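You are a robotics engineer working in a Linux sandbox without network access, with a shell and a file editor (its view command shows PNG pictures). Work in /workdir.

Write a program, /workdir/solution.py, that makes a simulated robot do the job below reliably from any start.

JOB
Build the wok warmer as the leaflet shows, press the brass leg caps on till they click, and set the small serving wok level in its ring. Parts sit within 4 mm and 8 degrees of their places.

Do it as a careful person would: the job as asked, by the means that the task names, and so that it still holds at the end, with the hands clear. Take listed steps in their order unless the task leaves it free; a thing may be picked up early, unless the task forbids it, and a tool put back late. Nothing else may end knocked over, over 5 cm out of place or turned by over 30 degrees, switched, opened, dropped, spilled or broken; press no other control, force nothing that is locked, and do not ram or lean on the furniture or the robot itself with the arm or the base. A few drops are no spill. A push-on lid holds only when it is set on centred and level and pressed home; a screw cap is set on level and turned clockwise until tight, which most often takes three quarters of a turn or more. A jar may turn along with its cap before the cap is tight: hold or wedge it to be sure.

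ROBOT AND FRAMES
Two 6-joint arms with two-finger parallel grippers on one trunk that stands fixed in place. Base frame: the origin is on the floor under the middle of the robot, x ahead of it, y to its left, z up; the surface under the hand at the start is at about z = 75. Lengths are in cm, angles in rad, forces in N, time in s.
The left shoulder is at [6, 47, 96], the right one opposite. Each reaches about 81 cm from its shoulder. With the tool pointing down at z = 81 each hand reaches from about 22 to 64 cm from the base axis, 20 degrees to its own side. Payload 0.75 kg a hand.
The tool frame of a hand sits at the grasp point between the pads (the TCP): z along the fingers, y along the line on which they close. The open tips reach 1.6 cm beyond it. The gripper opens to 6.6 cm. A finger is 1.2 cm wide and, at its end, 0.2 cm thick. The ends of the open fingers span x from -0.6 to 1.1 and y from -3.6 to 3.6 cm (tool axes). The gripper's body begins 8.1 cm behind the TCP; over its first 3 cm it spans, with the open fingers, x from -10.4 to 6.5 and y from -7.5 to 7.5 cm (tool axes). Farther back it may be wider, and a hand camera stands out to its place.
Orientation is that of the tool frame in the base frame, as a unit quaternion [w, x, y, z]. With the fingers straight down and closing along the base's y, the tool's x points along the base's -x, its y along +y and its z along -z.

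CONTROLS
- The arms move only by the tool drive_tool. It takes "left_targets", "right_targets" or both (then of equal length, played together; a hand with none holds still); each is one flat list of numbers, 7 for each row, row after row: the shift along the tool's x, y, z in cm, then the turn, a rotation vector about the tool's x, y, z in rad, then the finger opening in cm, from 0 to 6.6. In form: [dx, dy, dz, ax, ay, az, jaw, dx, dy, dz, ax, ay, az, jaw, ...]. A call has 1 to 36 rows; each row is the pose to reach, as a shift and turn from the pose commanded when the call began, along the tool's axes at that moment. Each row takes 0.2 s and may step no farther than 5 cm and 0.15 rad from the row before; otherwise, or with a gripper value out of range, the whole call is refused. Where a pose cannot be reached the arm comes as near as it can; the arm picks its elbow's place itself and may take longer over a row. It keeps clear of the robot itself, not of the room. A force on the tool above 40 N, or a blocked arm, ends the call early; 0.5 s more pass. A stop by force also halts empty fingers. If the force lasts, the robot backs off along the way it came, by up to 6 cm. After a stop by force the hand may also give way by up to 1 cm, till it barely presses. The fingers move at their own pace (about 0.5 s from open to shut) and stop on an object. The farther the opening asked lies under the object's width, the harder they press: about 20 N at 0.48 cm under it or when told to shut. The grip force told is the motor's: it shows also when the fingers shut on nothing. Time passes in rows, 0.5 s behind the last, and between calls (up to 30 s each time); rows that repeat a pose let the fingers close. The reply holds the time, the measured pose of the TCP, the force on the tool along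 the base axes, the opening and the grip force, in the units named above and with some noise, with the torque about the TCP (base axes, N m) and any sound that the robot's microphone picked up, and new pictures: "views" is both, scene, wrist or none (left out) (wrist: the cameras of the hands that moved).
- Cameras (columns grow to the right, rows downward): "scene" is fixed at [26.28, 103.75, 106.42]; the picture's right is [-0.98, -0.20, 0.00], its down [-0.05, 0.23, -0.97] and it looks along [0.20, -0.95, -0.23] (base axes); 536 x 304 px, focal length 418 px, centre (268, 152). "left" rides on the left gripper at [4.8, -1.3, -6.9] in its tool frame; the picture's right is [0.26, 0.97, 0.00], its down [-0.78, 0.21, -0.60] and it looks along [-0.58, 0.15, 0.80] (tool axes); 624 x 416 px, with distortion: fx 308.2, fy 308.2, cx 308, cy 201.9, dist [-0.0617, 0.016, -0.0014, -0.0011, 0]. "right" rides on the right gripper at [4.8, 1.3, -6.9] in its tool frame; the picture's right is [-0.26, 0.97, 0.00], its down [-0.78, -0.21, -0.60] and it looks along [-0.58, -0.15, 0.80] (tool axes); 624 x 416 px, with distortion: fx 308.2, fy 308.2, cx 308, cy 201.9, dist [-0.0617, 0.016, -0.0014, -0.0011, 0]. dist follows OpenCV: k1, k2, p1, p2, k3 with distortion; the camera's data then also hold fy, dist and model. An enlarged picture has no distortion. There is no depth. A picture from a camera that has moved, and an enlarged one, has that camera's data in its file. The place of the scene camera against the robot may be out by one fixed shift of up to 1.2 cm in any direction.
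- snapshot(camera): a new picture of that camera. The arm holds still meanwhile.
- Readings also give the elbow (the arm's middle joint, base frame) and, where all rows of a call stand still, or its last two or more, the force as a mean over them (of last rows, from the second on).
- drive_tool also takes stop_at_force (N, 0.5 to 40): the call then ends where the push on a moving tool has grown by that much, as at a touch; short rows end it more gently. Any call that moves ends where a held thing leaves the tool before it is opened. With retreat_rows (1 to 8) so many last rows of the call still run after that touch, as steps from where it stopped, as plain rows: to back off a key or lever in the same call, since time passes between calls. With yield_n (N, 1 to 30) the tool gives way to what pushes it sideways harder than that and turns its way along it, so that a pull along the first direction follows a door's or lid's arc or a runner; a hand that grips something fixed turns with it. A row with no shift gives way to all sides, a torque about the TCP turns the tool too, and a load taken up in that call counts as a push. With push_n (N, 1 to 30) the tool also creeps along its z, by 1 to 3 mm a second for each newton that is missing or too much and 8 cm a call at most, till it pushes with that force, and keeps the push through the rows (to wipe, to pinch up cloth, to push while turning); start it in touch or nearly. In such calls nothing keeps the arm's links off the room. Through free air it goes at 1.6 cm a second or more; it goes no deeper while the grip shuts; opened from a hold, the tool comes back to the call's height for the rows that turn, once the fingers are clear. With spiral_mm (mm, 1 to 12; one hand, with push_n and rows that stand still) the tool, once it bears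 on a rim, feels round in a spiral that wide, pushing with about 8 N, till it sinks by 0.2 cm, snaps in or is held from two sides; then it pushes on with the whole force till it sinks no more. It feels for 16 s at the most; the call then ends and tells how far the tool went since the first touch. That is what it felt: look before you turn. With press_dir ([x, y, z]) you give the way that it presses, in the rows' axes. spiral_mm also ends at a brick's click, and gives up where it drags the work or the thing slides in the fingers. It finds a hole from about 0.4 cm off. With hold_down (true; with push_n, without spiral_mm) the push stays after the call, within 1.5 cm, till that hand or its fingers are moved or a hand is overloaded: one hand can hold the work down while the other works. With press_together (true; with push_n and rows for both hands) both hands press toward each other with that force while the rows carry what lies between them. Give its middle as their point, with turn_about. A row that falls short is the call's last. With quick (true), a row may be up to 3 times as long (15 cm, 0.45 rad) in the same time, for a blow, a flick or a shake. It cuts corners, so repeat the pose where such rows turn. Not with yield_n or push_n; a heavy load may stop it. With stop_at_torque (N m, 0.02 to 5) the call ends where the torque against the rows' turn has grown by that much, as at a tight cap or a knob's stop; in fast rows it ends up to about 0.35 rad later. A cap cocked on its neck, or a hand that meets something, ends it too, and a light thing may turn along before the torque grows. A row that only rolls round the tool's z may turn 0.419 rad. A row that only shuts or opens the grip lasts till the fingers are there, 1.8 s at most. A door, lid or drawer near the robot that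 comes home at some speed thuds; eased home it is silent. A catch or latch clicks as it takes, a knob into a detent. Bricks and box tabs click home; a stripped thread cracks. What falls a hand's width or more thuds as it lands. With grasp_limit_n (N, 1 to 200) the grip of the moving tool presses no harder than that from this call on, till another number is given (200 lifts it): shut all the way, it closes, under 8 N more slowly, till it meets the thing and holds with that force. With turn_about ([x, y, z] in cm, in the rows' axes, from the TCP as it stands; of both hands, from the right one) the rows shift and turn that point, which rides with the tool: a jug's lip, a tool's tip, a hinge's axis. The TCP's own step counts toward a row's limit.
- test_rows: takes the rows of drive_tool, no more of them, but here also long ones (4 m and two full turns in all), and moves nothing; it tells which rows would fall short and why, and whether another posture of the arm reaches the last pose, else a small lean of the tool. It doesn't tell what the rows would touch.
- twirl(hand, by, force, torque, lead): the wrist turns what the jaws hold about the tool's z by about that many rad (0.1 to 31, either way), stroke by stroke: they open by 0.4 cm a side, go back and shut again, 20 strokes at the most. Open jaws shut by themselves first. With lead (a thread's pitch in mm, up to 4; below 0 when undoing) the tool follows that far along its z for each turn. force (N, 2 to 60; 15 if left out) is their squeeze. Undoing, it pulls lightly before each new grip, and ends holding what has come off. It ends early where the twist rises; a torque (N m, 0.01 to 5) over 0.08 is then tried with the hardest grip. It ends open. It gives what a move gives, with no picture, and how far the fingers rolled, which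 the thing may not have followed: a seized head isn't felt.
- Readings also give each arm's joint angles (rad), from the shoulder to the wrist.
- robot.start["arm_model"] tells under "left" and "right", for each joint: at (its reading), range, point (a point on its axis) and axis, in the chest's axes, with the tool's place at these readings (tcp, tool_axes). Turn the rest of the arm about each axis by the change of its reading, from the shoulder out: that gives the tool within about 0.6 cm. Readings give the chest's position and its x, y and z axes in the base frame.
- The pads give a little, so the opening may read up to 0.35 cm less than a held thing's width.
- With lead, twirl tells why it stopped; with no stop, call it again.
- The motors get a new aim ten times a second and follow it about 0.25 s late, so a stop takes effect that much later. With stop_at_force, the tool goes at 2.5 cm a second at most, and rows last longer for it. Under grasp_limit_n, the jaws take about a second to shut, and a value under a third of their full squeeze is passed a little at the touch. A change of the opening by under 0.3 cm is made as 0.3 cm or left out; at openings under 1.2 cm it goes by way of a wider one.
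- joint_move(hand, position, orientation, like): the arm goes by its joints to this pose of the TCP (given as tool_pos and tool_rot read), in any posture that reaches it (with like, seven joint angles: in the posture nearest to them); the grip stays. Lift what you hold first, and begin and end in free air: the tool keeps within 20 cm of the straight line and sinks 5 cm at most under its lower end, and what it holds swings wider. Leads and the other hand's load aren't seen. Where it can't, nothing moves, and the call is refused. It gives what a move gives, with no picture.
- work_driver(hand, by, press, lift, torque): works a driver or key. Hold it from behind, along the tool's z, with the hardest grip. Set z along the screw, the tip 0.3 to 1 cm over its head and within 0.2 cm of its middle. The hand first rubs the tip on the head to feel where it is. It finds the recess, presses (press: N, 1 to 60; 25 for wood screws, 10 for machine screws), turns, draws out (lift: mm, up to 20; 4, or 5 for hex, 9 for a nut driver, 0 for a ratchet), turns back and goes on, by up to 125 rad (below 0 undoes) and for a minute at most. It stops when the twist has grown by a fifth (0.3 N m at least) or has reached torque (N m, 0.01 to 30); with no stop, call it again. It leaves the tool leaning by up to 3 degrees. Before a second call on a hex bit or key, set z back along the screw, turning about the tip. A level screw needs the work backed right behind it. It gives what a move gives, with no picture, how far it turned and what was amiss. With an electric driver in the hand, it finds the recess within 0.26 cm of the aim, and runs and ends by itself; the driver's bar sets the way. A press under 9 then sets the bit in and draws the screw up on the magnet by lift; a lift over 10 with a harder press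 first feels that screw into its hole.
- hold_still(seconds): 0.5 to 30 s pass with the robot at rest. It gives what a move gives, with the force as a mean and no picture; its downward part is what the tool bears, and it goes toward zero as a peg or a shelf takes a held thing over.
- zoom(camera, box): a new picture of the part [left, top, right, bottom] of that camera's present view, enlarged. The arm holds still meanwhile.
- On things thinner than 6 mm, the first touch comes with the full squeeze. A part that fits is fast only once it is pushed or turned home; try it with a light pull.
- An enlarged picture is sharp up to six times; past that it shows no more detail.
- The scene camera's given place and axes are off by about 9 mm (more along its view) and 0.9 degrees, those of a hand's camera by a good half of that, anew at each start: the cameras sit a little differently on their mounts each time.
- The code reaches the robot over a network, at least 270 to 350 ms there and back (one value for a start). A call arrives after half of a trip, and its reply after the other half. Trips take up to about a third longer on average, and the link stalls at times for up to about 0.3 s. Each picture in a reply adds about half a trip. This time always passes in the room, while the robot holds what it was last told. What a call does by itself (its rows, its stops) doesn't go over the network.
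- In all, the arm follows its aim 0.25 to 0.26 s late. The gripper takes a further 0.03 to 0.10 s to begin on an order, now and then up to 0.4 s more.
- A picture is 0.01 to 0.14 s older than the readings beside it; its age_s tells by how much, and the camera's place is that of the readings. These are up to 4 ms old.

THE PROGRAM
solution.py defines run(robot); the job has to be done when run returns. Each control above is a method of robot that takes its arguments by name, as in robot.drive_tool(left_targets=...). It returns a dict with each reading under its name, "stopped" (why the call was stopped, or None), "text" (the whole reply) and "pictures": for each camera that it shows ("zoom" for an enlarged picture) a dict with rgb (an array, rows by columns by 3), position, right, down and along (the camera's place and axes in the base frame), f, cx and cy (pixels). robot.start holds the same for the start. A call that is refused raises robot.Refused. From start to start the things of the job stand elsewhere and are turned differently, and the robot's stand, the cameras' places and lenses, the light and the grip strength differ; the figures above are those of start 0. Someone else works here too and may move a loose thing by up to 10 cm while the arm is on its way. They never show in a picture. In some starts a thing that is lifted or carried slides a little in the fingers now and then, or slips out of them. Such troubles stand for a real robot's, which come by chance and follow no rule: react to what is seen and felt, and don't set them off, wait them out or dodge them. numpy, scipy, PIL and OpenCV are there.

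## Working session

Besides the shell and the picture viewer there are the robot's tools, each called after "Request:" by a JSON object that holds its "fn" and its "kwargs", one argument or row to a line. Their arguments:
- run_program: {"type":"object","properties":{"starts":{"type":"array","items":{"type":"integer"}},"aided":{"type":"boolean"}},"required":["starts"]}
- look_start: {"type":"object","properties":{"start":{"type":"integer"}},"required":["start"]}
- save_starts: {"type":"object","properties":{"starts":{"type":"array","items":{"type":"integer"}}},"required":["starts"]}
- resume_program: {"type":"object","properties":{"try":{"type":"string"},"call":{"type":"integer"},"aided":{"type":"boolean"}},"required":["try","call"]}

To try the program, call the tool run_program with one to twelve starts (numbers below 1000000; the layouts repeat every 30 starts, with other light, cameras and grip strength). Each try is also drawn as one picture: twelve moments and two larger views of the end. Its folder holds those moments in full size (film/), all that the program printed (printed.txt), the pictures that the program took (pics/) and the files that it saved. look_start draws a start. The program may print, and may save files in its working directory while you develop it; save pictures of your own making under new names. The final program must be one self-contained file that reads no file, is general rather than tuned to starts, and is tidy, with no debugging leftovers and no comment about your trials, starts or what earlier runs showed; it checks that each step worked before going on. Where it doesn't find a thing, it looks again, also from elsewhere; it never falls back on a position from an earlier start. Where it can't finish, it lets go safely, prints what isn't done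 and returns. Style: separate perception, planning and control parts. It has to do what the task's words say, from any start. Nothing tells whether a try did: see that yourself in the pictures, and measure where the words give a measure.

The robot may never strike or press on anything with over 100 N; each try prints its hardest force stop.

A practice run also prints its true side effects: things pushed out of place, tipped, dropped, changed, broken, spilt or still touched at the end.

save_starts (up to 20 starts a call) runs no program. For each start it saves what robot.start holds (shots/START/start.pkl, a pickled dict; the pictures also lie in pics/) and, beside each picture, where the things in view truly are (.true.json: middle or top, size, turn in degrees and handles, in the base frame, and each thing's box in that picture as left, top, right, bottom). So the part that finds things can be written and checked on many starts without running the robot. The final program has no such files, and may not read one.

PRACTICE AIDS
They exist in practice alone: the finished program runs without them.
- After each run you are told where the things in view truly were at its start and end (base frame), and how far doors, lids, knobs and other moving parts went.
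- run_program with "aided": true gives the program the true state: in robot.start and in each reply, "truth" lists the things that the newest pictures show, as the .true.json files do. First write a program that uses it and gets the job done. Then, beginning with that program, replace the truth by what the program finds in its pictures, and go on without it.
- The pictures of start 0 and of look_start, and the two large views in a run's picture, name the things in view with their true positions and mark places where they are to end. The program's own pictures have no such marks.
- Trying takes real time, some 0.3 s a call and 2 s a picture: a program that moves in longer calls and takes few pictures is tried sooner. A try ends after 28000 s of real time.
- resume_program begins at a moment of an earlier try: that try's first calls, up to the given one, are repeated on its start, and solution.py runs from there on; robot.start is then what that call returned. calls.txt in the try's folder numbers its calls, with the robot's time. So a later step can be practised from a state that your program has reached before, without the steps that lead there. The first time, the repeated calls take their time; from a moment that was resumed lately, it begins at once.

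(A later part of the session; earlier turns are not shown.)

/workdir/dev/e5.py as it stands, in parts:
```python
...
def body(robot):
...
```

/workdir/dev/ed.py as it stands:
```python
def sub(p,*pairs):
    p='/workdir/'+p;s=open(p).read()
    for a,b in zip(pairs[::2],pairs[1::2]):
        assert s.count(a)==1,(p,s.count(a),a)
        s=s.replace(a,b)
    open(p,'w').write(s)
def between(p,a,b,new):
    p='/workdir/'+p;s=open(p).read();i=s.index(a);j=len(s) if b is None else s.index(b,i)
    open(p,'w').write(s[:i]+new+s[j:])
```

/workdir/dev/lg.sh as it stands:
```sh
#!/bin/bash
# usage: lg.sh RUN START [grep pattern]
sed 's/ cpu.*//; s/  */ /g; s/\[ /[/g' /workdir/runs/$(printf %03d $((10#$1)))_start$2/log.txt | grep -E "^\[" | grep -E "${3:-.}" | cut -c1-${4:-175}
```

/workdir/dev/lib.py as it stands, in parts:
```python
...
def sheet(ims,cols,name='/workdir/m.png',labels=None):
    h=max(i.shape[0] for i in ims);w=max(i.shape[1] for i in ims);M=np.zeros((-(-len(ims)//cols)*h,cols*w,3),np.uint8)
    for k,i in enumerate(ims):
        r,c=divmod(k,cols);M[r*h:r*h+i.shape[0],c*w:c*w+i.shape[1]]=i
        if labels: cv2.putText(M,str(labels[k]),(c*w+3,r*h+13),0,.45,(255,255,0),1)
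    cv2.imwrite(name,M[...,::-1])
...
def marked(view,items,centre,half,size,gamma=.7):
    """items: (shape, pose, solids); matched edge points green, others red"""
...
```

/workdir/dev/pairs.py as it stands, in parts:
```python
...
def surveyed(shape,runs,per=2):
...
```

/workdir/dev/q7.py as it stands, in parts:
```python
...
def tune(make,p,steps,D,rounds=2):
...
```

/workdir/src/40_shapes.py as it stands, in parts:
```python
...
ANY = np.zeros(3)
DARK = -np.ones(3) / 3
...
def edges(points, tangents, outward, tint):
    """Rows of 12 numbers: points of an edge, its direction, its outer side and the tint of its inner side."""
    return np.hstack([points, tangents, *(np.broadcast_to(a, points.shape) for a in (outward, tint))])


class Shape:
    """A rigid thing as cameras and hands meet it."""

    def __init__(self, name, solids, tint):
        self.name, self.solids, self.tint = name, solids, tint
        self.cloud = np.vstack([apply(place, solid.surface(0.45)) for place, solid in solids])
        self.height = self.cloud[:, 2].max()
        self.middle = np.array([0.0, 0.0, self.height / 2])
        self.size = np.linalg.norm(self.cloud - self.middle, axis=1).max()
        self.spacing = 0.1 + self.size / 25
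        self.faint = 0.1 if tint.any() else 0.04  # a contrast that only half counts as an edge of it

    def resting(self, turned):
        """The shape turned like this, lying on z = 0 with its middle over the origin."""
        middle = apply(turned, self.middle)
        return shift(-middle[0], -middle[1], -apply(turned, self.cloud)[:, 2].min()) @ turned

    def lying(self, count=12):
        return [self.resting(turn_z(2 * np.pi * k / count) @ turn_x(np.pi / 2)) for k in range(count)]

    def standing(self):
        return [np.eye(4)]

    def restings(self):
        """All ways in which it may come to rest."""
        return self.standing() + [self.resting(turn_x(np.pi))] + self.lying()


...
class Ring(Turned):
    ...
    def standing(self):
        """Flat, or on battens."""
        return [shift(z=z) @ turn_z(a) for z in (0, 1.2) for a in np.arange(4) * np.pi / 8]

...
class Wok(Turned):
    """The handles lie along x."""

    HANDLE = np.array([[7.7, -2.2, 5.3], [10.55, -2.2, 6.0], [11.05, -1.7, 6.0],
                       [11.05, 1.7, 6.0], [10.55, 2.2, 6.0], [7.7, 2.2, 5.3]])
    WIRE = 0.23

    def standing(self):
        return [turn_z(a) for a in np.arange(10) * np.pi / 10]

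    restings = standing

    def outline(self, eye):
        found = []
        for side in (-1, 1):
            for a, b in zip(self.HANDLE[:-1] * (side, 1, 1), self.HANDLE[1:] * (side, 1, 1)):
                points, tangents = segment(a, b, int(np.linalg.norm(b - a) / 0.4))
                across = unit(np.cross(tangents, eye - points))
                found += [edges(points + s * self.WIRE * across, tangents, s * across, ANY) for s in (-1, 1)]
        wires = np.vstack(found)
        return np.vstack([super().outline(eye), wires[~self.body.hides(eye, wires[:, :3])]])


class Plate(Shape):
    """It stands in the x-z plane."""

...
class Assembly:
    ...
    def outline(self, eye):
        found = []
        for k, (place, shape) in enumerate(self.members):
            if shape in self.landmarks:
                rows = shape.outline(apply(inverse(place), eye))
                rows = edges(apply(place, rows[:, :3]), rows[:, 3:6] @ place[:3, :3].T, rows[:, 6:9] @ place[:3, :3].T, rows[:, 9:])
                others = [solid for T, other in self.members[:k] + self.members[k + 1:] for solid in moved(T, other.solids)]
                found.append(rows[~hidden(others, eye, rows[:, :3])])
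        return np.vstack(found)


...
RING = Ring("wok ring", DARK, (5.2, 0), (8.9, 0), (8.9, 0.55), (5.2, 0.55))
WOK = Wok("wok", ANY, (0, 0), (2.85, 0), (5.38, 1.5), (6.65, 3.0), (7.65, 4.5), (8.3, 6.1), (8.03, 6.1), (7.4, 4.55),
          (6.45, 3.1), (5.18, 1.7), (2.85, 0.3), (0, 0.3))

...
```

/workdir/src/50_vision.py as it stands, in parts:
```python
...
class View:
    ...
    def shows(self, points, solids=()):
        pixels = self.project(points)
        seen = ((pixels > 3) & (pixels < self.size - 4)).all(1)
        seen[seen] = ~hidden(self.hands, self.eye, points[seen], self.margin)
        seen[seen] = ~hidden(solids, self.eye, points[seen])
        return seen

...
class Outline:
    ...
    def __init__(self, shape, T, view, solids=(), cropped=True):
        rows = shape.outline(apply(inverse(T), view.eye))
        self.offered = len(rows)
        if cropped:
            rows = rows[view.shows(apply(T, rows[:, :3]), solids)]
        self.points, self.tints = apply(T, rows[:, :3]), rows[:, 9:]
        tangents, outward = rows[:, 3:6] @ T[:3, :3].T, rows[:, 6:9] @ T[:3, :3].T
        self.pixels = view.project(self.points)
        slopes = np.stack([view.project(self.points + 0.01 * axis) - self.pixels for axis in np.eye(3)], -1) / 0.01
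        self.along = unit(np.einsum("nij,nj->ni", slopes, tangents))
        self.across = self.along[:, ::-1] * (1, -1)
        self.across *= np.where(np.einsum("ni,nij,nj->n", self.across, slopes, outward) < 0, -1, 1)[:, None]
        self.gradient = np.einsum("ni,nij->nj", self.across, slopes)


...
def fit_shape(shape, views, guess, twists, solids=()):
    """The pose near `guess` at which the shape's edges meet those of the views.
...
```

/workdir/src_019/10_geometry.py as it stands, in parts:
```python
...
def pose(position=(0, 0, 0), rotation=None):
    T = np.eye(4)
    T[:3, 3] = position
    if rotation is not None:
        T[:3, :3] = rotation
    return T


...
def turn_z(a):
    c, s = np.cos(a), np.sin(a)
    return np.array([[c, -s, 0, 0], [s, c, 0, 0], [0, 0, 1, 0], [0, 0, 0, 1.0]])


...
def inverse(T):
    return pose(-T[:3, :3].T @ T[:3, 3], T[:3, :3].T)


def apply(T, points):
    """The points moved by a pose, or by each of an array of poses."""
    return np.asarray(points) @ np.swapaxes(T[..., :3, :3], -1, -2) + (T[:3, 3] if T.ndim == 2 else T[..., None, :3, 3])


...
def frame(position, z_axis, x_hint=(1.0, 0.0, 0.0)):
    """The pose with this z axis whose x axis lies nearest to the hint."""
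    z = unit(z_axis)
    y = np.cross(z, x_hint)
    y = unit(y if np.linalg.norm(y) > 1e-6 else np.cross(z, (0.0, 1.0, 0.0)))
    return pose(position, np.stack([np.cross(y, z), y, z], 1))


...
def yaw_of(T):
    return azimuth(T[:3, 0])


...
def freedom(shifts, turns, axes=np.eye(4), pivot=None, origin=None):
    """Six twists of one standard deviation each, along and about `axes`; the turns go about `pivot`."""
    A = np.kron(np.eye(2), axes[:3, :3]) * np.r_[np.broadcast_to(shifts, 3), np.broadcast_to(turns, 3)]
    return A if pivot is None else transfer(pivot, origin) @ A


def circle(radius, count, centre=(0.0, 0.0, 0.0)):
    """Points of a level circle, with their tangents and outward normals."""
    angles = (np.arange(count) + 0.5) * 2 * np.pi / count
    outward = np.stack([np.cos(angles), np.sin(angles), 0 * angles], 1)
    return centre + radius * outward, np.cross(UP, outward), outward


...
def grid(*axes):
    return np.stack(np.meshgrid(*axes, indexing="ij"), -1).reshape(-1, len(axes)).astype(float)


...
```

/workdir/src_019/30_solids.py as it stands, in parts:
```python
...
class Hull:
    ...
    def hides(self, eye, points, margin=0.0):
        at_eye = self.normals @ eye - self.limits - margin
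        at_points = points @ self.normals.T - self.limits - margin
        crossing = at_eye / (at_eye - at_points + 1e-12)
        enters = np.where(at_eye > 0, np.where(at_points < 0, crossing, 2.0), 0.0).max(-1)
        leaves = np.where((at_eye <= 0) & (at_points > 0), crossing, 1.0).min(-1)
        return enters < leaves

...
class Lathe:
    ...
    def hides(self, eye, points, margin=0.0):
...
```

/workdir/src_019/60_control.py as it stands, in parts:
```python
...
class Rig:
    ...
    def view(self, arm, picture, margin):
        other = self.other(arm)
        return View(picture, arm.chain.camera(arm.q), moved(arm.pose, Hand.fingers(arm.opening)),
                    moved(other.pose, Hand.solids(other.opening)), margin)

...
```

View /workdir/m.png

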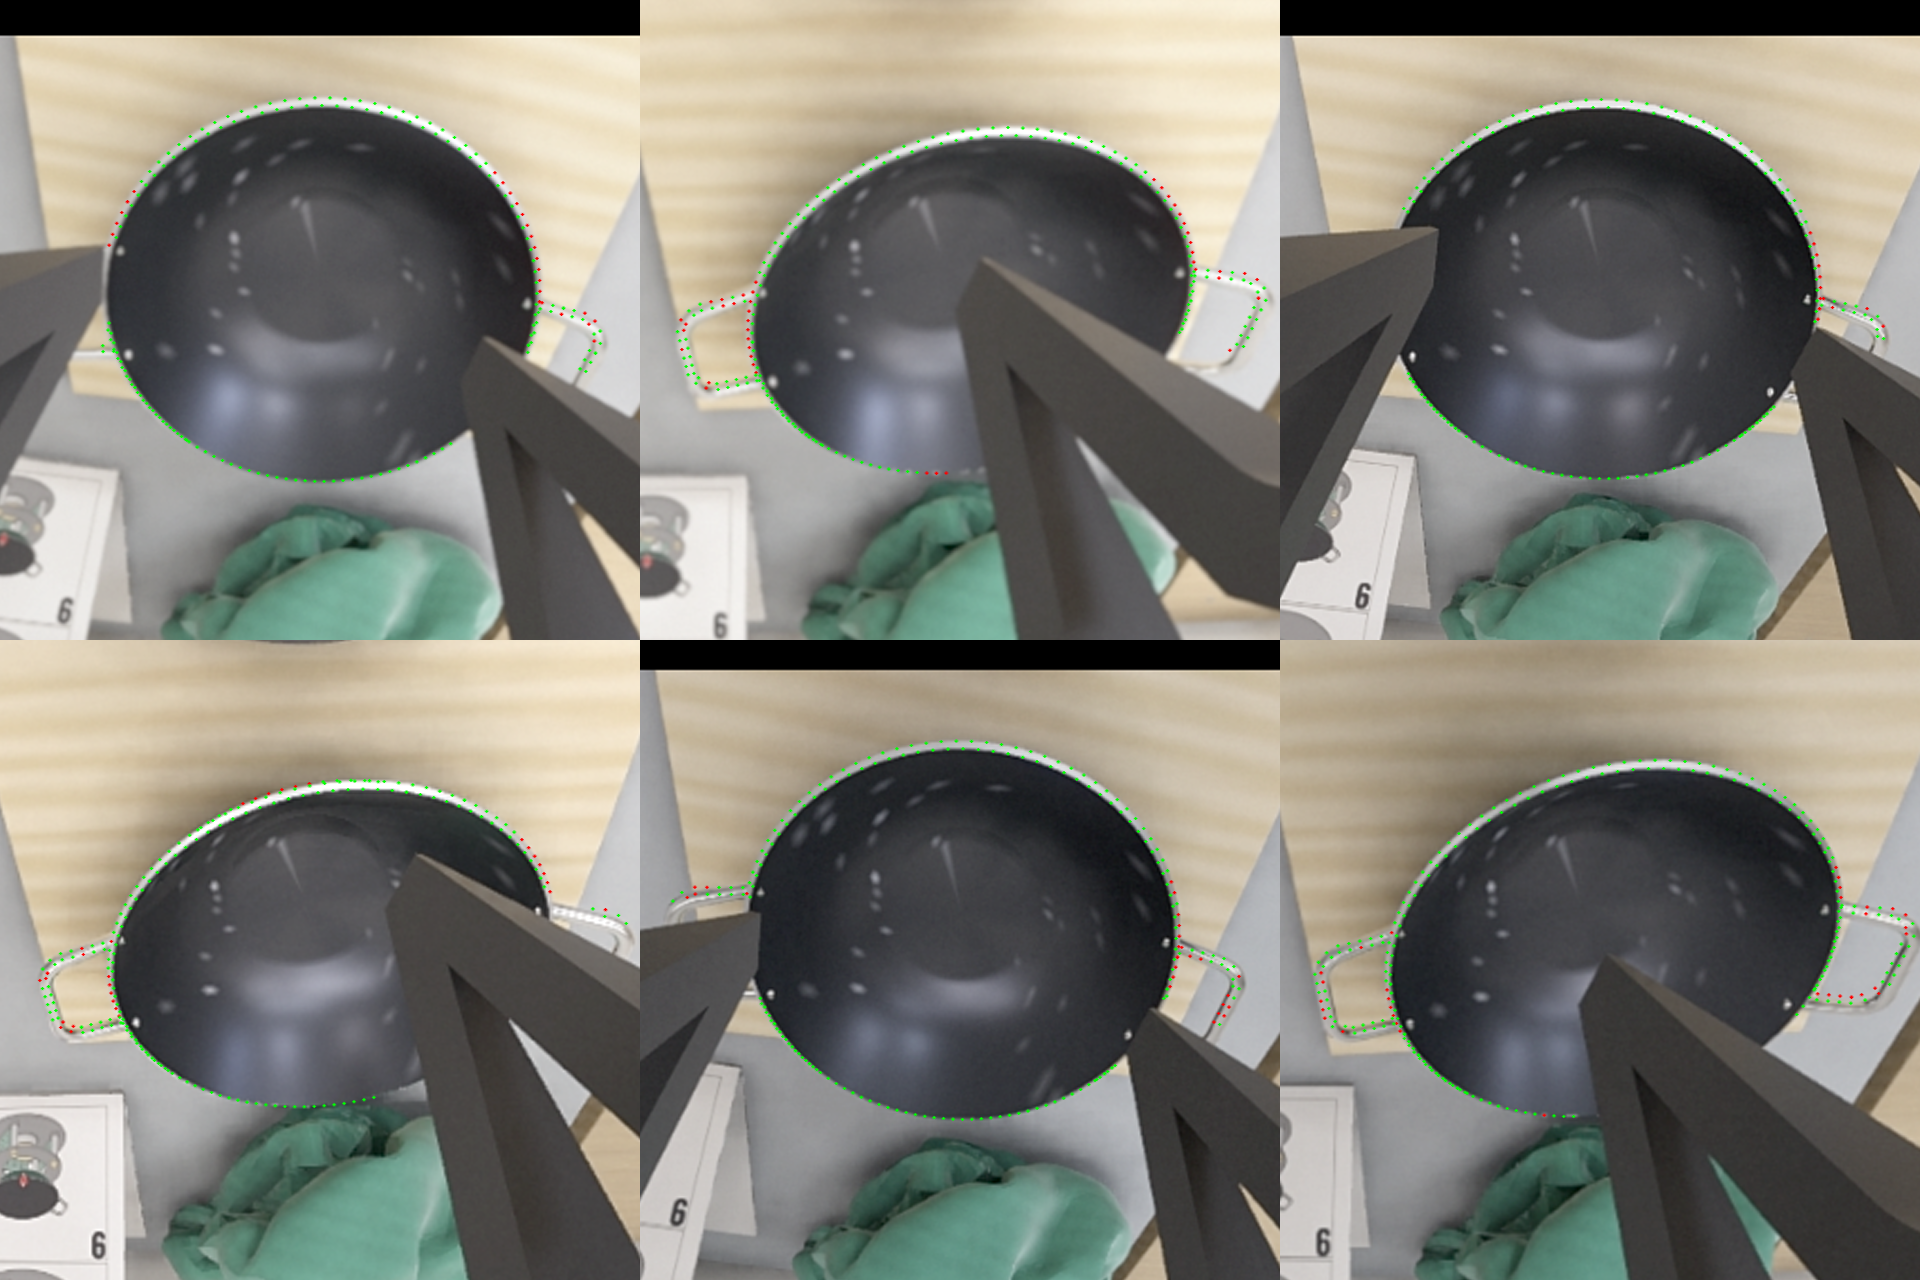

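```bash
cd /workdir/dev; cat > _t.py <<'EOF'
from q7 import *
A=surveyed(WOK,(16,17,18,19),4)
D=[dict(e) for e in A if abs(abs(np.degrees(yaw_of(e['pose'])))-90)<8]
for k,e in enumerate(D): e['views']=[e['views'][k%2],e['views'][2+k//2%2]]
def make(rt,bz,br,r45,r3,wire,hx,hz,hy,z0,cut,vx,vy,vz,vr):
    class K(Wok):
        WIRE=wire;HANDLE=np.array([[7.7,-hy,z0],[hx-cut,-hy,hz-.12],[hx,-hy+cut,hz],[hx,hy-cut,hz],[hx-cut,hy,hz-.12],[7.7,hy,z0]])
        def outline(self,eye):
            F=[]
            for c in grid((-vx,vx),(-vy,vy),(vz,)):
                T=frame(c,eye-c);p,t,o=circle(vr,12);F.append(edges(apply(T,p),t@T[:3,:3].T,o@T[:3,:3].T,-DARK))
            F=np.vstack(F);return np.vstack([super().outline(eye),F[~self.body.hides(eye,F[:,:3]*(.96,.96,1))]])
    return K('w',ANY,(0,0),(2.85,0),(5.36,1.5),(r3,3),(r45,4.5),(8.2,bz-.15),(br,bz),(rt,6.15),(7.4,4.55),(6.45,3.1),(5.18,1.7),(2.85,.3),(0,.3))
p=dict(rt=8.26,bz=5.9,br=8.4,r45=7.68,r3=6.6,wire=.17,hx=11.02,hz=6.08,hy=2.13,z0=5.35,cut=.6,vx=7.45,vy=2.15,vz=5.25,vr=.16)
p=tune(make,p,dict(vx=.08,vz=.1,vy=.06,vr=.03,bz=.08,br=.05,hx=.08,hz=.1,hy=.06,r3=.08,r45=.06),D,3);S=make(**p)
sheet([marked(v,[(S,e['T'][j],e['solids'])],apply(e['T'][j],(0,0,5)),13,640) for e in D[::4] for j,v in enumerate(e['views'])][:6],3)
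for e in A:
    T=pose(e['pose'][:3,3]);F=[fit_shape(S,e['views'],T@turn_z(a),freedom((.4,.4,.25),(.04,.04,.1))) for a in np.arange(10)*np.pi/10]
    s=np.array([f.support+.2*np.log(f.count) for f in F]);print(e['tag'][0],round(np.degrees(yaw_of(F[s.argmax()].pose)),1),(100*(s-s.max())).round().astype(int),'%.2f'%F[s.argmax()].support)
EOF
python _t.py | tail -19
```

```text
       [-0.442,  0.544]]))
016_start0 91.4 [ -8  -6  -7  -6  -7   0 -10  -8 -11  -9] 0.61
016_start11 89.1 [-8 -6 -9 -8  0  0 -8 -7 -9 -9] 0.66
016_start18 89.6 [-7 -5 -7 -6 -6  0 -8 -7 -9 -8] 0.66
016_start2 87.3 [ -7  -6  -8  -6  -6   0  -7  -7  -8 -10] 0.63
016_start26 93.7 [-10  -7 -10  -9  -8   0   0 -10 -11 -10] 0.66
016_start27 83.8 [ -8  -7  -7  -8   0   0  -7  -7 -10  -9] 0.67
016_start28 87.3 [-9 -6 -9 -8  0  0 -7 -7 -9 -9] 0.66
017_start1 91.1 [-7 -5 -7 -5 -6  0 -7 -6 -7 -7] 0.55
017_start11 88.9 [-8 -5 -6 -6 -5  0 -7 -6 -8 -8] 0.64
017_start21 87.3 [-9 -7 -9 -8 -7  0 -8 -7 -9 -9] 0.61
017_start28 87.4 [ -9  -6  -8  -9   0   0  -7  -8  -9 -10] 0.66
018_start21 87.3 [-8 -7 -8 -6  0  0 -7 -7 -9 -9] 0.64
018_start28 87.2 [-9 -6 -8 -8  0  0 -7 -8 -9 -9] 0.64
018_start3 92.1 [-11  -8 -11 -10 -11   0   0 -10 -13 -11] 0.66
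018_start4 91.7 [ -7  -6  -8  -7  -6   0  -7  -8 -10  -9] 0.66
019_start21 87.0 [ -9  -8  -9  -7   0   0  -7  -8 -10  -9] 0.65
019_start28 87.3 [-8 -6 -8 -8  0  0 -7 -7 -8 -9] 0.64
019_start3 92.0 [-11  -8 -11 -10 -11   0   0 -10 -12 -11] 0.65
```

View /workdir/m.png

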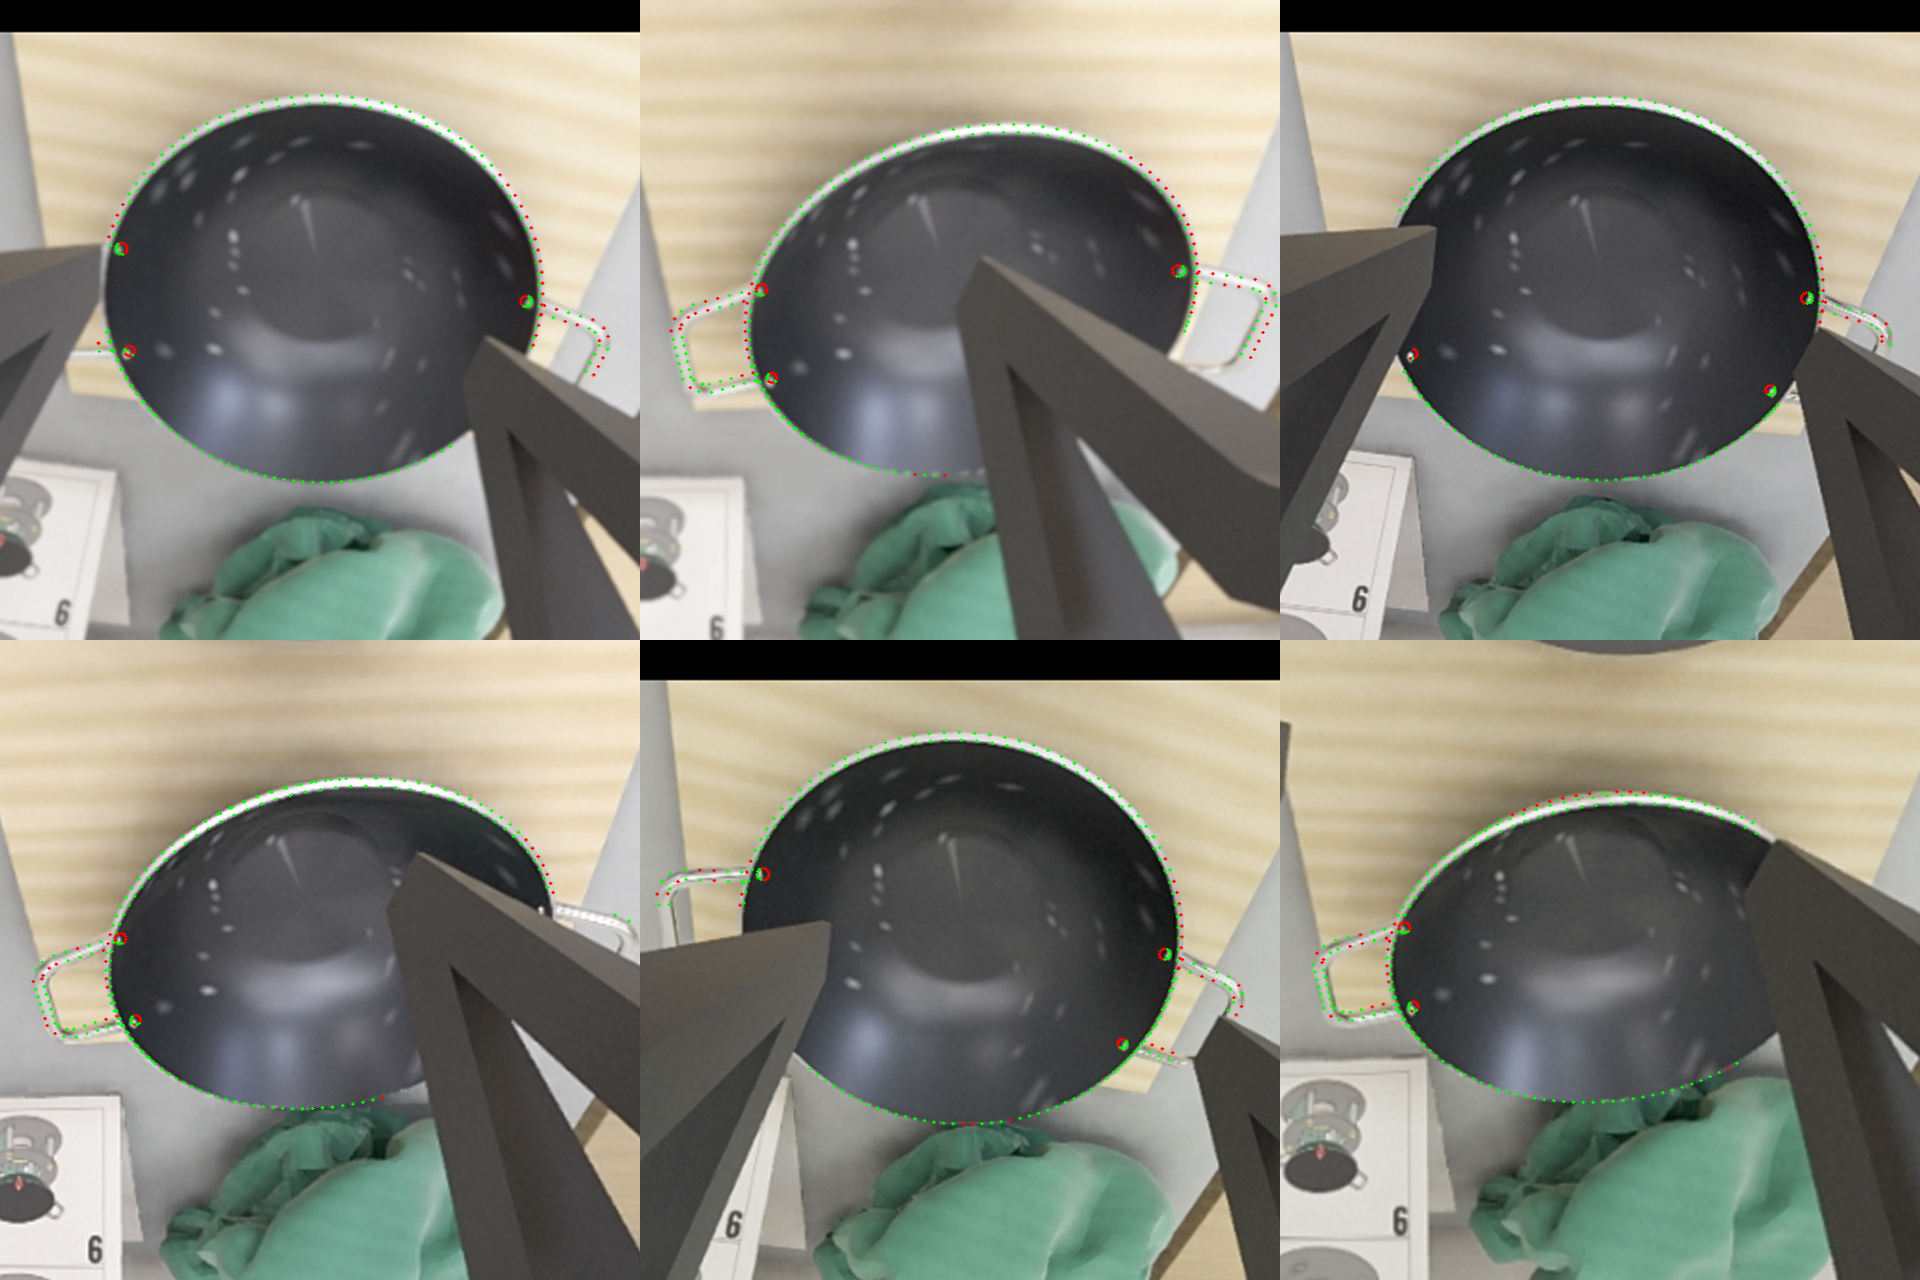

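```bash
cd /workdir/dev; sed -i 's/vx=7.45,vy=2.15,vz=5.25,vr=.16/vx=7.58,vy=2.2,vz=5.25,vr=.11/; s/dict(vx=.08,vz=.1,vy=.06,vr=.03,/dict(vx=.05,vz=.06,vy=.05,vr=.02,/' _t.py; python _t.py | grep -v '^   [a-z]' | cut -c1-260 | head -8
```

```text
start 0.650 [-0.048 -0.042]
{'rt': 8.26, 'bz': 5.923, 'br': 8.422, 'r45': 7.637, 'r3': 6.613, 'wire': 0.17, 'hx': 10.942, 'hz': 6.134, 'hy': 2.044, 'z0': 5.35, 'cut': 0.6, 'vx': 7.695, 'vy': 2.273, 'vz': 5.388, 'vr': 0.116} (np.float64(0.6922322580551469), array([0.152, 0.235]), array([[
       [-0.273,  0.587]]))
016_start0 92.2 [-10  -8  -8  -6  -8   0  -9 -10 -12 -11] 0.62
016_start11 90.1 [-7 -5 -6 -6 -6  0 -6 -7 -8 -8] 0.65
016_start18 90.6 [-7 -6 -7 -6 -7  0 -3 -8 -9 -7] 0.66
016_start2 88.4 [-7 -5 -6 -6 -1  0 -6 -8 -9 -8] 0.63
016_start26 94.5 [-10  -8  -9  -8  -7   0   0  -9 -11 -10] 0.66
```

```bash
cd /workdir/dev; cat > _e.py <<'EOF'
from ed import *
between('src/40_shapes.py','    HANDLE = np.array','    def standing(self):\n        return [turn_z(a) for a in np.arange(10)','''    HANDLE = np.array([[7.7, -2.15, 5.35], [10.4, -2.1, 6.0], [11.0, -1.5, 6.12],
                       [11.0, 1.5, 6.12], [10.4, 2.1, 6.0], [7.7, 2.15, 5.35]])
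    RIVETS = grid((-7.7, 7.7), (-2.25, 2.25), (5.39,))
    WIRE, RIVET = 0.17, 0.115

''')
sub('src/40_shapes.py','''        wires = np.vstack(found)
        return np.vstack([super().outline(eye), wires[~self.body.hides(eye, wires[:, :3])]])
''','''        wires = np.vstack(found)
        found = [super().outline(eye), wires[~self.body.hides(eye, wires[:, :3])]]
        for rivet in self.RIVETS[~self.body.hides(eye, self.RIVETS * (0.96, 0.96, 1))]:
            found.append(moved_edges(frame(rivet, eye - rivet), edges(*circle(self.RIVET, 12), -DARK)))
        return np.vstack(found)
''','''class Shape:
''','''def moved_edges(T, rows):
    return edges(apply(T, rows[:, :3]), rows[:, 3:6] @ T[:3, :3].T, rows[:, 6:9] @ T[:3, :3].T, rows[:, 9:])


class Shape:
''','''                rows = shape.outline(apply(inverse(place), eye))
                rows = edges(apply(place, rows[:, :3]), rows[:, 3:6] @ place[:3, :3].T, rows[:, 6:9] @ place[:3, :3].T, rows[:, 9:])
''','''                rows = moved_edges(place, shape.outline(apply(inverse(place), eye)))
''','''(5.38, 1.5), (6.65, 3.0), (7.65, 4.5), (8.3, 6.1), (8.03, 6.1), (7.4, 4.55),
          (6.45, 3.1), (5.18, 1.7), (2.85, 0.3), (0, 0.3))''','''(5.36, 1.5), (6.6, 3.0), (7.65, 4.5), (8.2, 5.77), (8.4, 5.92), (8.26, 6.15),
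          (7.4, 4.55), (6.45, 3.1), (5.18, 1.7), (2.85, 0.3), (0, 0.3))''')
sub('src/50_vision.py','''        rows = shape.outline(apply(inverse(T), view.eye))
        self.offered = len(rows)
        if cropped:
            rows = rows[view.shows(apply(T, rows[:, :3]), solids)]
        self.points, self.tints = apply(T, rows[:, :3]), rows[:, 9:]
        tangents, outward = rows[:, 3:6] @ T[:3, :3].T, rows[:, 6:9] @ T[:3, :3].T
''','''        rows = moved_edges(T, shape.outline(apply(inverse(T), view.eye)))
        self.offered = len(rows)
        if cropped:
            rows = rows[view.shows(rows[:, :3], solids)]
        self.points, tangents, outward, self.tints = np.split(rows, 4, 1)
''')
EOF
python _e.py; cd ..; dev/lg.sh 19 21 "TAKE|gauge|seat|TROUBLE|SOUND|STOPPED|study|inspect" 170 | sed -n '24,75p'; echo; dev/lg.sh 19 28 "TAKE|seat|TROUBLE|SOUND|STOPPED|study|inspect" 170 | sed -n '8,40p'
```

```text
[213 480s] gauge 0.65 0.65 0.53 0.53 moved [-0.02 0.02 -0.04 -0.2 -0.3 -0. ] off place [0.02 0.07 1.94 0.01 -0.13 0. ] tie [0.03 -0.03 0.04]
[217 485s] seat True hand off [0.02 0.13 0.08] force [-4. -9.8 5.7]
[219 487s] gauge 0.63 0.66 0.57 0.57 moved [0.03 -0.02 -0.02 -0.27 -0.77 -0.01] off place [0.08 0.12 0.05 -0.27 -1.35 -0.01] tie [-0. -0.04 0.08]
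[224 494s] gauge 0.63 0.65 0.57 0.57 moved [0.04 0.03 -0.03 0.88 0.35 0.02] off place [0.11 0.16 0.05 0.78 -0.93 0.01] tie [0. -0.09 0.02]
[224 494s] TAKE wind plate right xyz [52.27 -15.06 75.9 ] tilt 0.0 yaw -0.4 pitch 30/30 cost 5.3 to xyz [39.39 8.77 76.01] tilt 0.3 yaw 180.0
[228 505s] inspect 0.65 moved [0.03 0.02 -0. 0.18 0.08 0.11] xyz [52.3 -15.04 75.9 ] tilt 0.2 yaw -0.3
[241 524s] gauge 0.74 0.63 0.45 0.45 moved [0.02 0.02 0.16 0.33 -0.36 0.12] off place [-0.01 0.02 3.81 0.26 -1.12 0.31] tie [0.05 -0.09 0.11]
[245 528s] gauge 0.66 0.63 0.32 0.40 moved [0.08 0.14 0.35 1.81 0.08 -0.91] off place [0.02 -0.14 1.74 1.18 0.46 -0.55] tie [0.06 -0.06 0.09]
[250 536s] seat True hand off [-0.13 -0.02 0.07] force [-2. -8.2 5.9]
[252 538s] gauge 0.64 0.59 0.41 0.41 moved [-0.01 -0. 0.05 -0.47 0.34 0. ] off place [-0.19 -0.06 0.13 -0.05 1.08 -0.32] tie [0.05 -0.03 0.06]
[257 546s] gauge 0.67 0.69 0.42 0.34 moved [0.01 0.01 0.04 0.7 -0.6 0.33] off place [-0.12 -0.01 0.16 0.61 0.41 -0.06] tie [0.01 -0.04 0.06]
[257 546s] TAKE wind plate right xyz [52.16 -29.06 75.9 ] tilt 0.0 yaw -0.4 pitch 10/10 cost 1.0 to xyz [33.59 2.98 76.01] tilt 0.2 yaw -90.1
[260 552s] inspect 0.62 moved [0.01 -0. 0.01 0.29 -0.04 -0.05] xyz [52.17 -29.06 75.91] tilt 0.3 yaw -0.5
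[271 573s] gauge 0.72 0.60 0.53 0.57 moved [-0.11 1.29 0.48 0.4 -0.15 0.29] off place [-0.17 1. 3.59 -0.67 -0.66 0.8 ] tie [0.06 0.05 -0.01]
[275 577s] gauge 0.70 0.55 0.49 0.55 moved [-0.16 0.19 -0.25 0.46 -0.71 -0.06] off place [-0.09 0.33 2.15 0.9 -0.79 -0.04] tie [0.1 0.03 0. ]
[281 586s] seat False hand off [-0.11 0.74 0.96] force [2.7 9.8 16.5]
[283 588s] gauge 0.67 0.58 0.50 0.52 moved [0.03 -0.07 -0.01 -0.54 -0.43 0. ] off place [-0.1 0.67 0.96 0.28 -1.71 0.66] tie [0.06 0.02 0.01]
[287 594s] gauge 0.70 0.53 0.41 0.45 moved [-0.01 -0.18 -0.06 -1.31 -0.5 0.53] off place [0.21 -0. 2.83 -2.08 -2.1 0.66] tie [0.02 0.06 -0.01]
[291 598s] gauge 0.71 0.50 0.38 0.43 moved [-0.19 -0.29 -0.21 -5.32 2.34 0.54] off place [0.03 0. 2.36 -4.78 2.21 0.67] tie [0.02 0.06 -0.03]
[297 609s] seat False hand off [0.37 0.73 1.24] force [0.8 5.4 19.6]
[299 611s] gauge 0.71 0.51 0.31 0.46 moved [-0.08 0.25 -0.18 5.56 1.65 0.53] off place [0.21 0.97 1.06 6.77 0.41 1.03] tie [0.08 0.07 -0.07]
[303 616s] gauge 0.73 0.56 0.37 0.44 moved [0.31 -0.85 0.22 -10.84 -3.99 -1.63] off place [0.39 0.06 3.45 -4.53 -3.05 -0.56] tie [0.02 0.05 -0.07]
[307 622s] gauge 0.72 0.55 0.50 0.50 moved [-0.05 0.12 0.08 1.17 0.35 -0.05] off place [-0.02 0.2 2.46 1.72 0.22 0.14] tie [0.02 0.05 -0.02]
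[311 628s] seat False hand off [-0.06 0.57 0.65] force [1.9 7.5 13.9]
[313 630s] gauge 0.69 0.56 0.51 0.53 moved [0.04 0.01 0.02 0.26 -0.24 -0.24] off place [-0.05 0.58 0.67 0.5 -1.48 1.03] tie [0.08 0.06 -0.02]
[317 636s] gauge 0.73 0.53 0.46 0.48 moved [-0.01 0. 0.01 -0.1 0.25 0.69] off place [-0.1 0.56 2.98 0.02 -0.97 1.47] tie [0.04 0.07 -0.03]
[317 636s] TROUBLE the wind plate does not go in | persist:2230 mount:2292 deliver:2182
[328 654s] seat False hand off [0.44 0.05 0.57] force [0.6 0.5 15.5]
[331 659s] TAKE wind plate right xyz [52.61 -29.01 76.48] tilt 1.0 yaw -1.0 pitch 1/0 cost 1.2 to xyz [33.61 2.9 76.02] tilt 0.2 yaw -90.0
[334 663s] inspect 0.30 moved [0. 0. 0. 0. 0. 0.] xyz [52.61 -29.01 76.48] tilt 1.0 yaw -1.0
[334 663s] TROUBLE the wind plate is not where it was | persist:2230 mount:2291 take:2112 inspect:1909
[374 772s] TROUBLE a wind plate is nowhere to be seen | persist:2229 set_right:2247 find:1949
[374 772s] TAKE wind plate right xyz [52.22 -22.06 75.9 ] tilt 0.0 yaw -0.4 pitch 0/0 cost 1.4 to xyz [33.61 2.9 76.02] tilt 0.2 yaw -90.0
[377 807s] inspect 0.47 moved [0.31 0.01 -0.06 0.34 -0.12 -0.37] xyz [52.53 -22.05 75.84] tilt 0.4 yaw -0.8
[388 829s] gauge 0.67 0.60 0.44 0.48 moved [0. 0.35 0.07 3.55 -0.79 0.59] off place [0.15 0.16 3.38 2.6 -1.72 0.95] tie [0.03 0.02 0.01]
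[392 834s] gauge 0.63 0.53 0.51 0.50 moved [-0.03 0.1 0.01 0.08 -0.02 0.09] off place [-0.23 0.1 1.96 -0.22 0.17 0.12] tie [0.06 0.05 0.02]
[398 842s] seat True hand off [-0.03 0.32 0.26] force [-3.1 -4.7 15.7]
[400 844s] gauge 0.61 0.59 0.41 0.42 moved [-0.1 0.14 -0.01 0.48 0.39 0.01] off place [-0.13 0.43 0.29 0.82 0.14 0.05] tie [0.02 0.09 -0.04]
[404 850s] gauge 0.64 0.56 0.48 0.47 moved [0.1 0.14 0.04 0.75 -0.91 0.41] off place [-0.04 0.32 2.18 1.11 -0.55 0.29] tie [0.02 0.06 -0. ]
[408 855s] gauge 0.63 0.57 0.47 0.48 moved [0.01 0. 0.03 -0.02 -0.07 0.03] off place [-0.06 -0.19 1.58 -0.5 0.14 -0.13] tie [0.05 0. -0.01]
[412 861s] seat True hand off [0.02 0.13 0.18] force [3.6 4.9 10.1]
[414 863s] gauge 0.62 0.54 0.44 0.44 moved [-0.01 0.18 0.05 0.94 -0.3 0.09] off place [0.01 0.28 0.23 1.22 -0.44 -0.08] tie [0.04 0.04 0. ]
[419 870s] gauge 0.62 0.55 0.38 0.47 moved [0.69 -0.11 -0.27 -0.24 -6.18 -0.08] off place [0.71 0.15 -0.07 1.14 -6.75 0.12] tie [0.01 0.04 -0. ]
[419 870s] TROUBLE the wind plate has not stayed in its place | persist:2230 mount:2294 check:2191
[420 875s] study moved [] xyz [34.31 3.09 75.94] tilt 7.1 yaw 90.5
[420 875s] TROUBLE the left arm finds no way | mount:2290 next_move:2281 study:1918 go:1705
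[420 875s] study moved [] xyz [34.31 3.09 75.94] tilt 7.1 yaw 90.5
[420 875s] TROUBLE the left arm finds no way | mount:2290 next_move:2281 study:1918 go:1705
[420 875s] study moved [] xyz [34.31 3.09 75.94] tilt 7.1 yaw 90.5
[420 875s] TROUBLE the left arm finds no way | mount:2290 next_move:2281 study:1918 go:1705
[420 875s] study moved [] xyz [34.31 3.09 75.94] tilt 7.1 yaw 90.5
[420 875s] TROUBLE the left arm finds no way | mount:2290 next_move:2281 study:1918 go:1705

[158 382s] TAKE fuel cell right xyz [38.4 -18.81 75.41] tilt 0.5 yaw -0.0 pitch 1/0 cost 1.6 to xyz [42.28 -4.91 76.34] tilt 0.2 yaw -95.8
[161 388s] inspect 0.79 moved [-0.43 -0.14 0.34 0.29 -0.84 -0.11] xyz [37.97 -18.96 75.74] tilt 0.6 yaw -0.1
[181 416s] seat True hand off [-0.06 -0.16 0.09] force [-6.9 -9.4 3.1]
[188 427s] TAKE flame collar right xyz [47.28 -30.83 75.95] tilt 2.3 yaw 0.0 pitch 2/0 cost 2.1 to xyz [42.3 -4.91 78.83] tilt 0.1 yaw -95.7
[191 435s] inspect 0.60 moved [-0. -0.09 -0.1 -0.91 -1.73 0.06] xyz [47.28 -30.92 75.85] tilt 0.4 yaw 0.0
[208 464s] seat True hand off [-0.01 -0. 0.08] force [-1.2 -0.8 4.7]
[215 474s] TAKE wind plate right xyz [56.6 -38.43 75.9 ] tilt 0.0 yaw 0.0 pitch 10/10 cost 1.6 to xyz [42.87 0.84 76.03] tilt 0.2 yaw 174.3
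[218 480s] inspect 0.61 moved [0.01 -0.07 0.05 0.1 -0.09 0.07] xyz [56.6 -38.5 75.95] tilt 0.1 yaw 0.1
[240 520s] seat True hand off [-0. -0.03 0.06] force [-6. -8.5 8.6]
[247 531s] TAKE wind plate right xyz [56.59 -31.43 75.9 ] tilt 0.0 yaw 0.0 pitch 10/10 cost 1.2 to xyz [48.05 -5.49 76.03] tilt 0.3 yaw 84.3
[250 536s] inspect 0.66 moved [-0.03 -0.03 0. 0.19 -0.12 -0.09] xyz [56.57 -31.46 75.9 ] tilt 0.2 yaw -0.1
[273 573s] seat False hand off [-0.08 1.02 0.93] force [1.7 9.6 20.6]
[289 596s] seat False hand off [-0.02 0.23 0.45] force [-1.5 1.8 12.4]
[305 619s] seat False hand off [0.43 0.13 0.86] force [-0.9 -0.2 17. ]
[311 627s] TROUBLE the wind plate does not go in | persist:2230 mount:2292 deliver:2182
[320 644s] seat False hand off [0.29 0.12 0.46] force [5. 0.4 12.8]
[323 649s] TAKE wind plate right xyz [56.86 -31.34 76.37] tilt 0.8 yaw -0.3 pitch 11/10 cost 1.4 to xyz [48.08 -5.55 76. ] tilt 0.3 yaw 84.4
[326 653s] inspect 0.31 moved [0. 0. 0. 0. 0. 0.] xyz [56.86 -31.34 76.37] tilt 0.8 yaw -0.3
[326 653s] TROUBLE the wind plate is not where it was | persist:2230 mount:2291 take:2112 inspect:1909
[366 768s] TROUBLE a wind plate is nowhere to be seen | persist:2229 set_right:2247 find:1949
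[366 768s] TAKE wind plate right xyz [56.59 -24.43 75.9 ] tilt 0.0 yaw 0.0 pitch 20/20 cost 2.0 to xyz [48.08 -5.55 76. ] tilt 0.3 yaw 84.4
[369 802s] inspect 0.70 moved [0.01 -0.05 0. 0.33 -0.08 0.08] xyz [56.6 -24.48 75.9 ] tilt 0.3 yaw 0.1
[392 840s] seat True hand off [-0.02 0.23 0.06] force [1.3 4.5 9.2]
[439 966s] TROUBLE a wind plate is nowhere to be seen | persist:2230 mount:2290 next_move:2279 find:1949
[479 1106s] TROUBLE a wind plate is nowhere to be seen | persist:2230 mount:2290 next_move:2279 find:1949
[519 1249s] TROUBLE a wind plate is nowhere to be seen | persist:2230 mount:2290 next_move:2279 find:1949
[559 1391s] TROUBLE a wind plate is nowhere to be seen | persist:2230 mount:2290 next_move:2279 find:1949
[599 1533s] TROUBLE a wind plate is nowhere to be seen | persist:2230 mount:2290 next_move:2279 find:1949
[628 1652s] study 0.31 moved [-0.03 -0.16 0.03 0.19 0.08 0.5 ] xyz [61.69 -41.63 75.91] tilt 87.8 yaw -90.9
[641 1677s] TROUBLE a wind plate is nowhere to be seen | persist:2230 mount:2290 next_move:2279 find:1949
[681 1820s] TROUBLE a wind plate is nowhere to be seen | persist:2230 mount:2290 next_move:2279 find:1949
[710 1938s] study 0.31 moved [0.07 0.09 -0.13 0.86 -0.8 0.05] xyz [65.57 -39.34 75.89] tilt 90.9 yaw -0.2
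[723 1964s] TROUBLE a wind plate is nowhere to be seen | persist:2230 mount:2290 next_move:2279 find:1949
```

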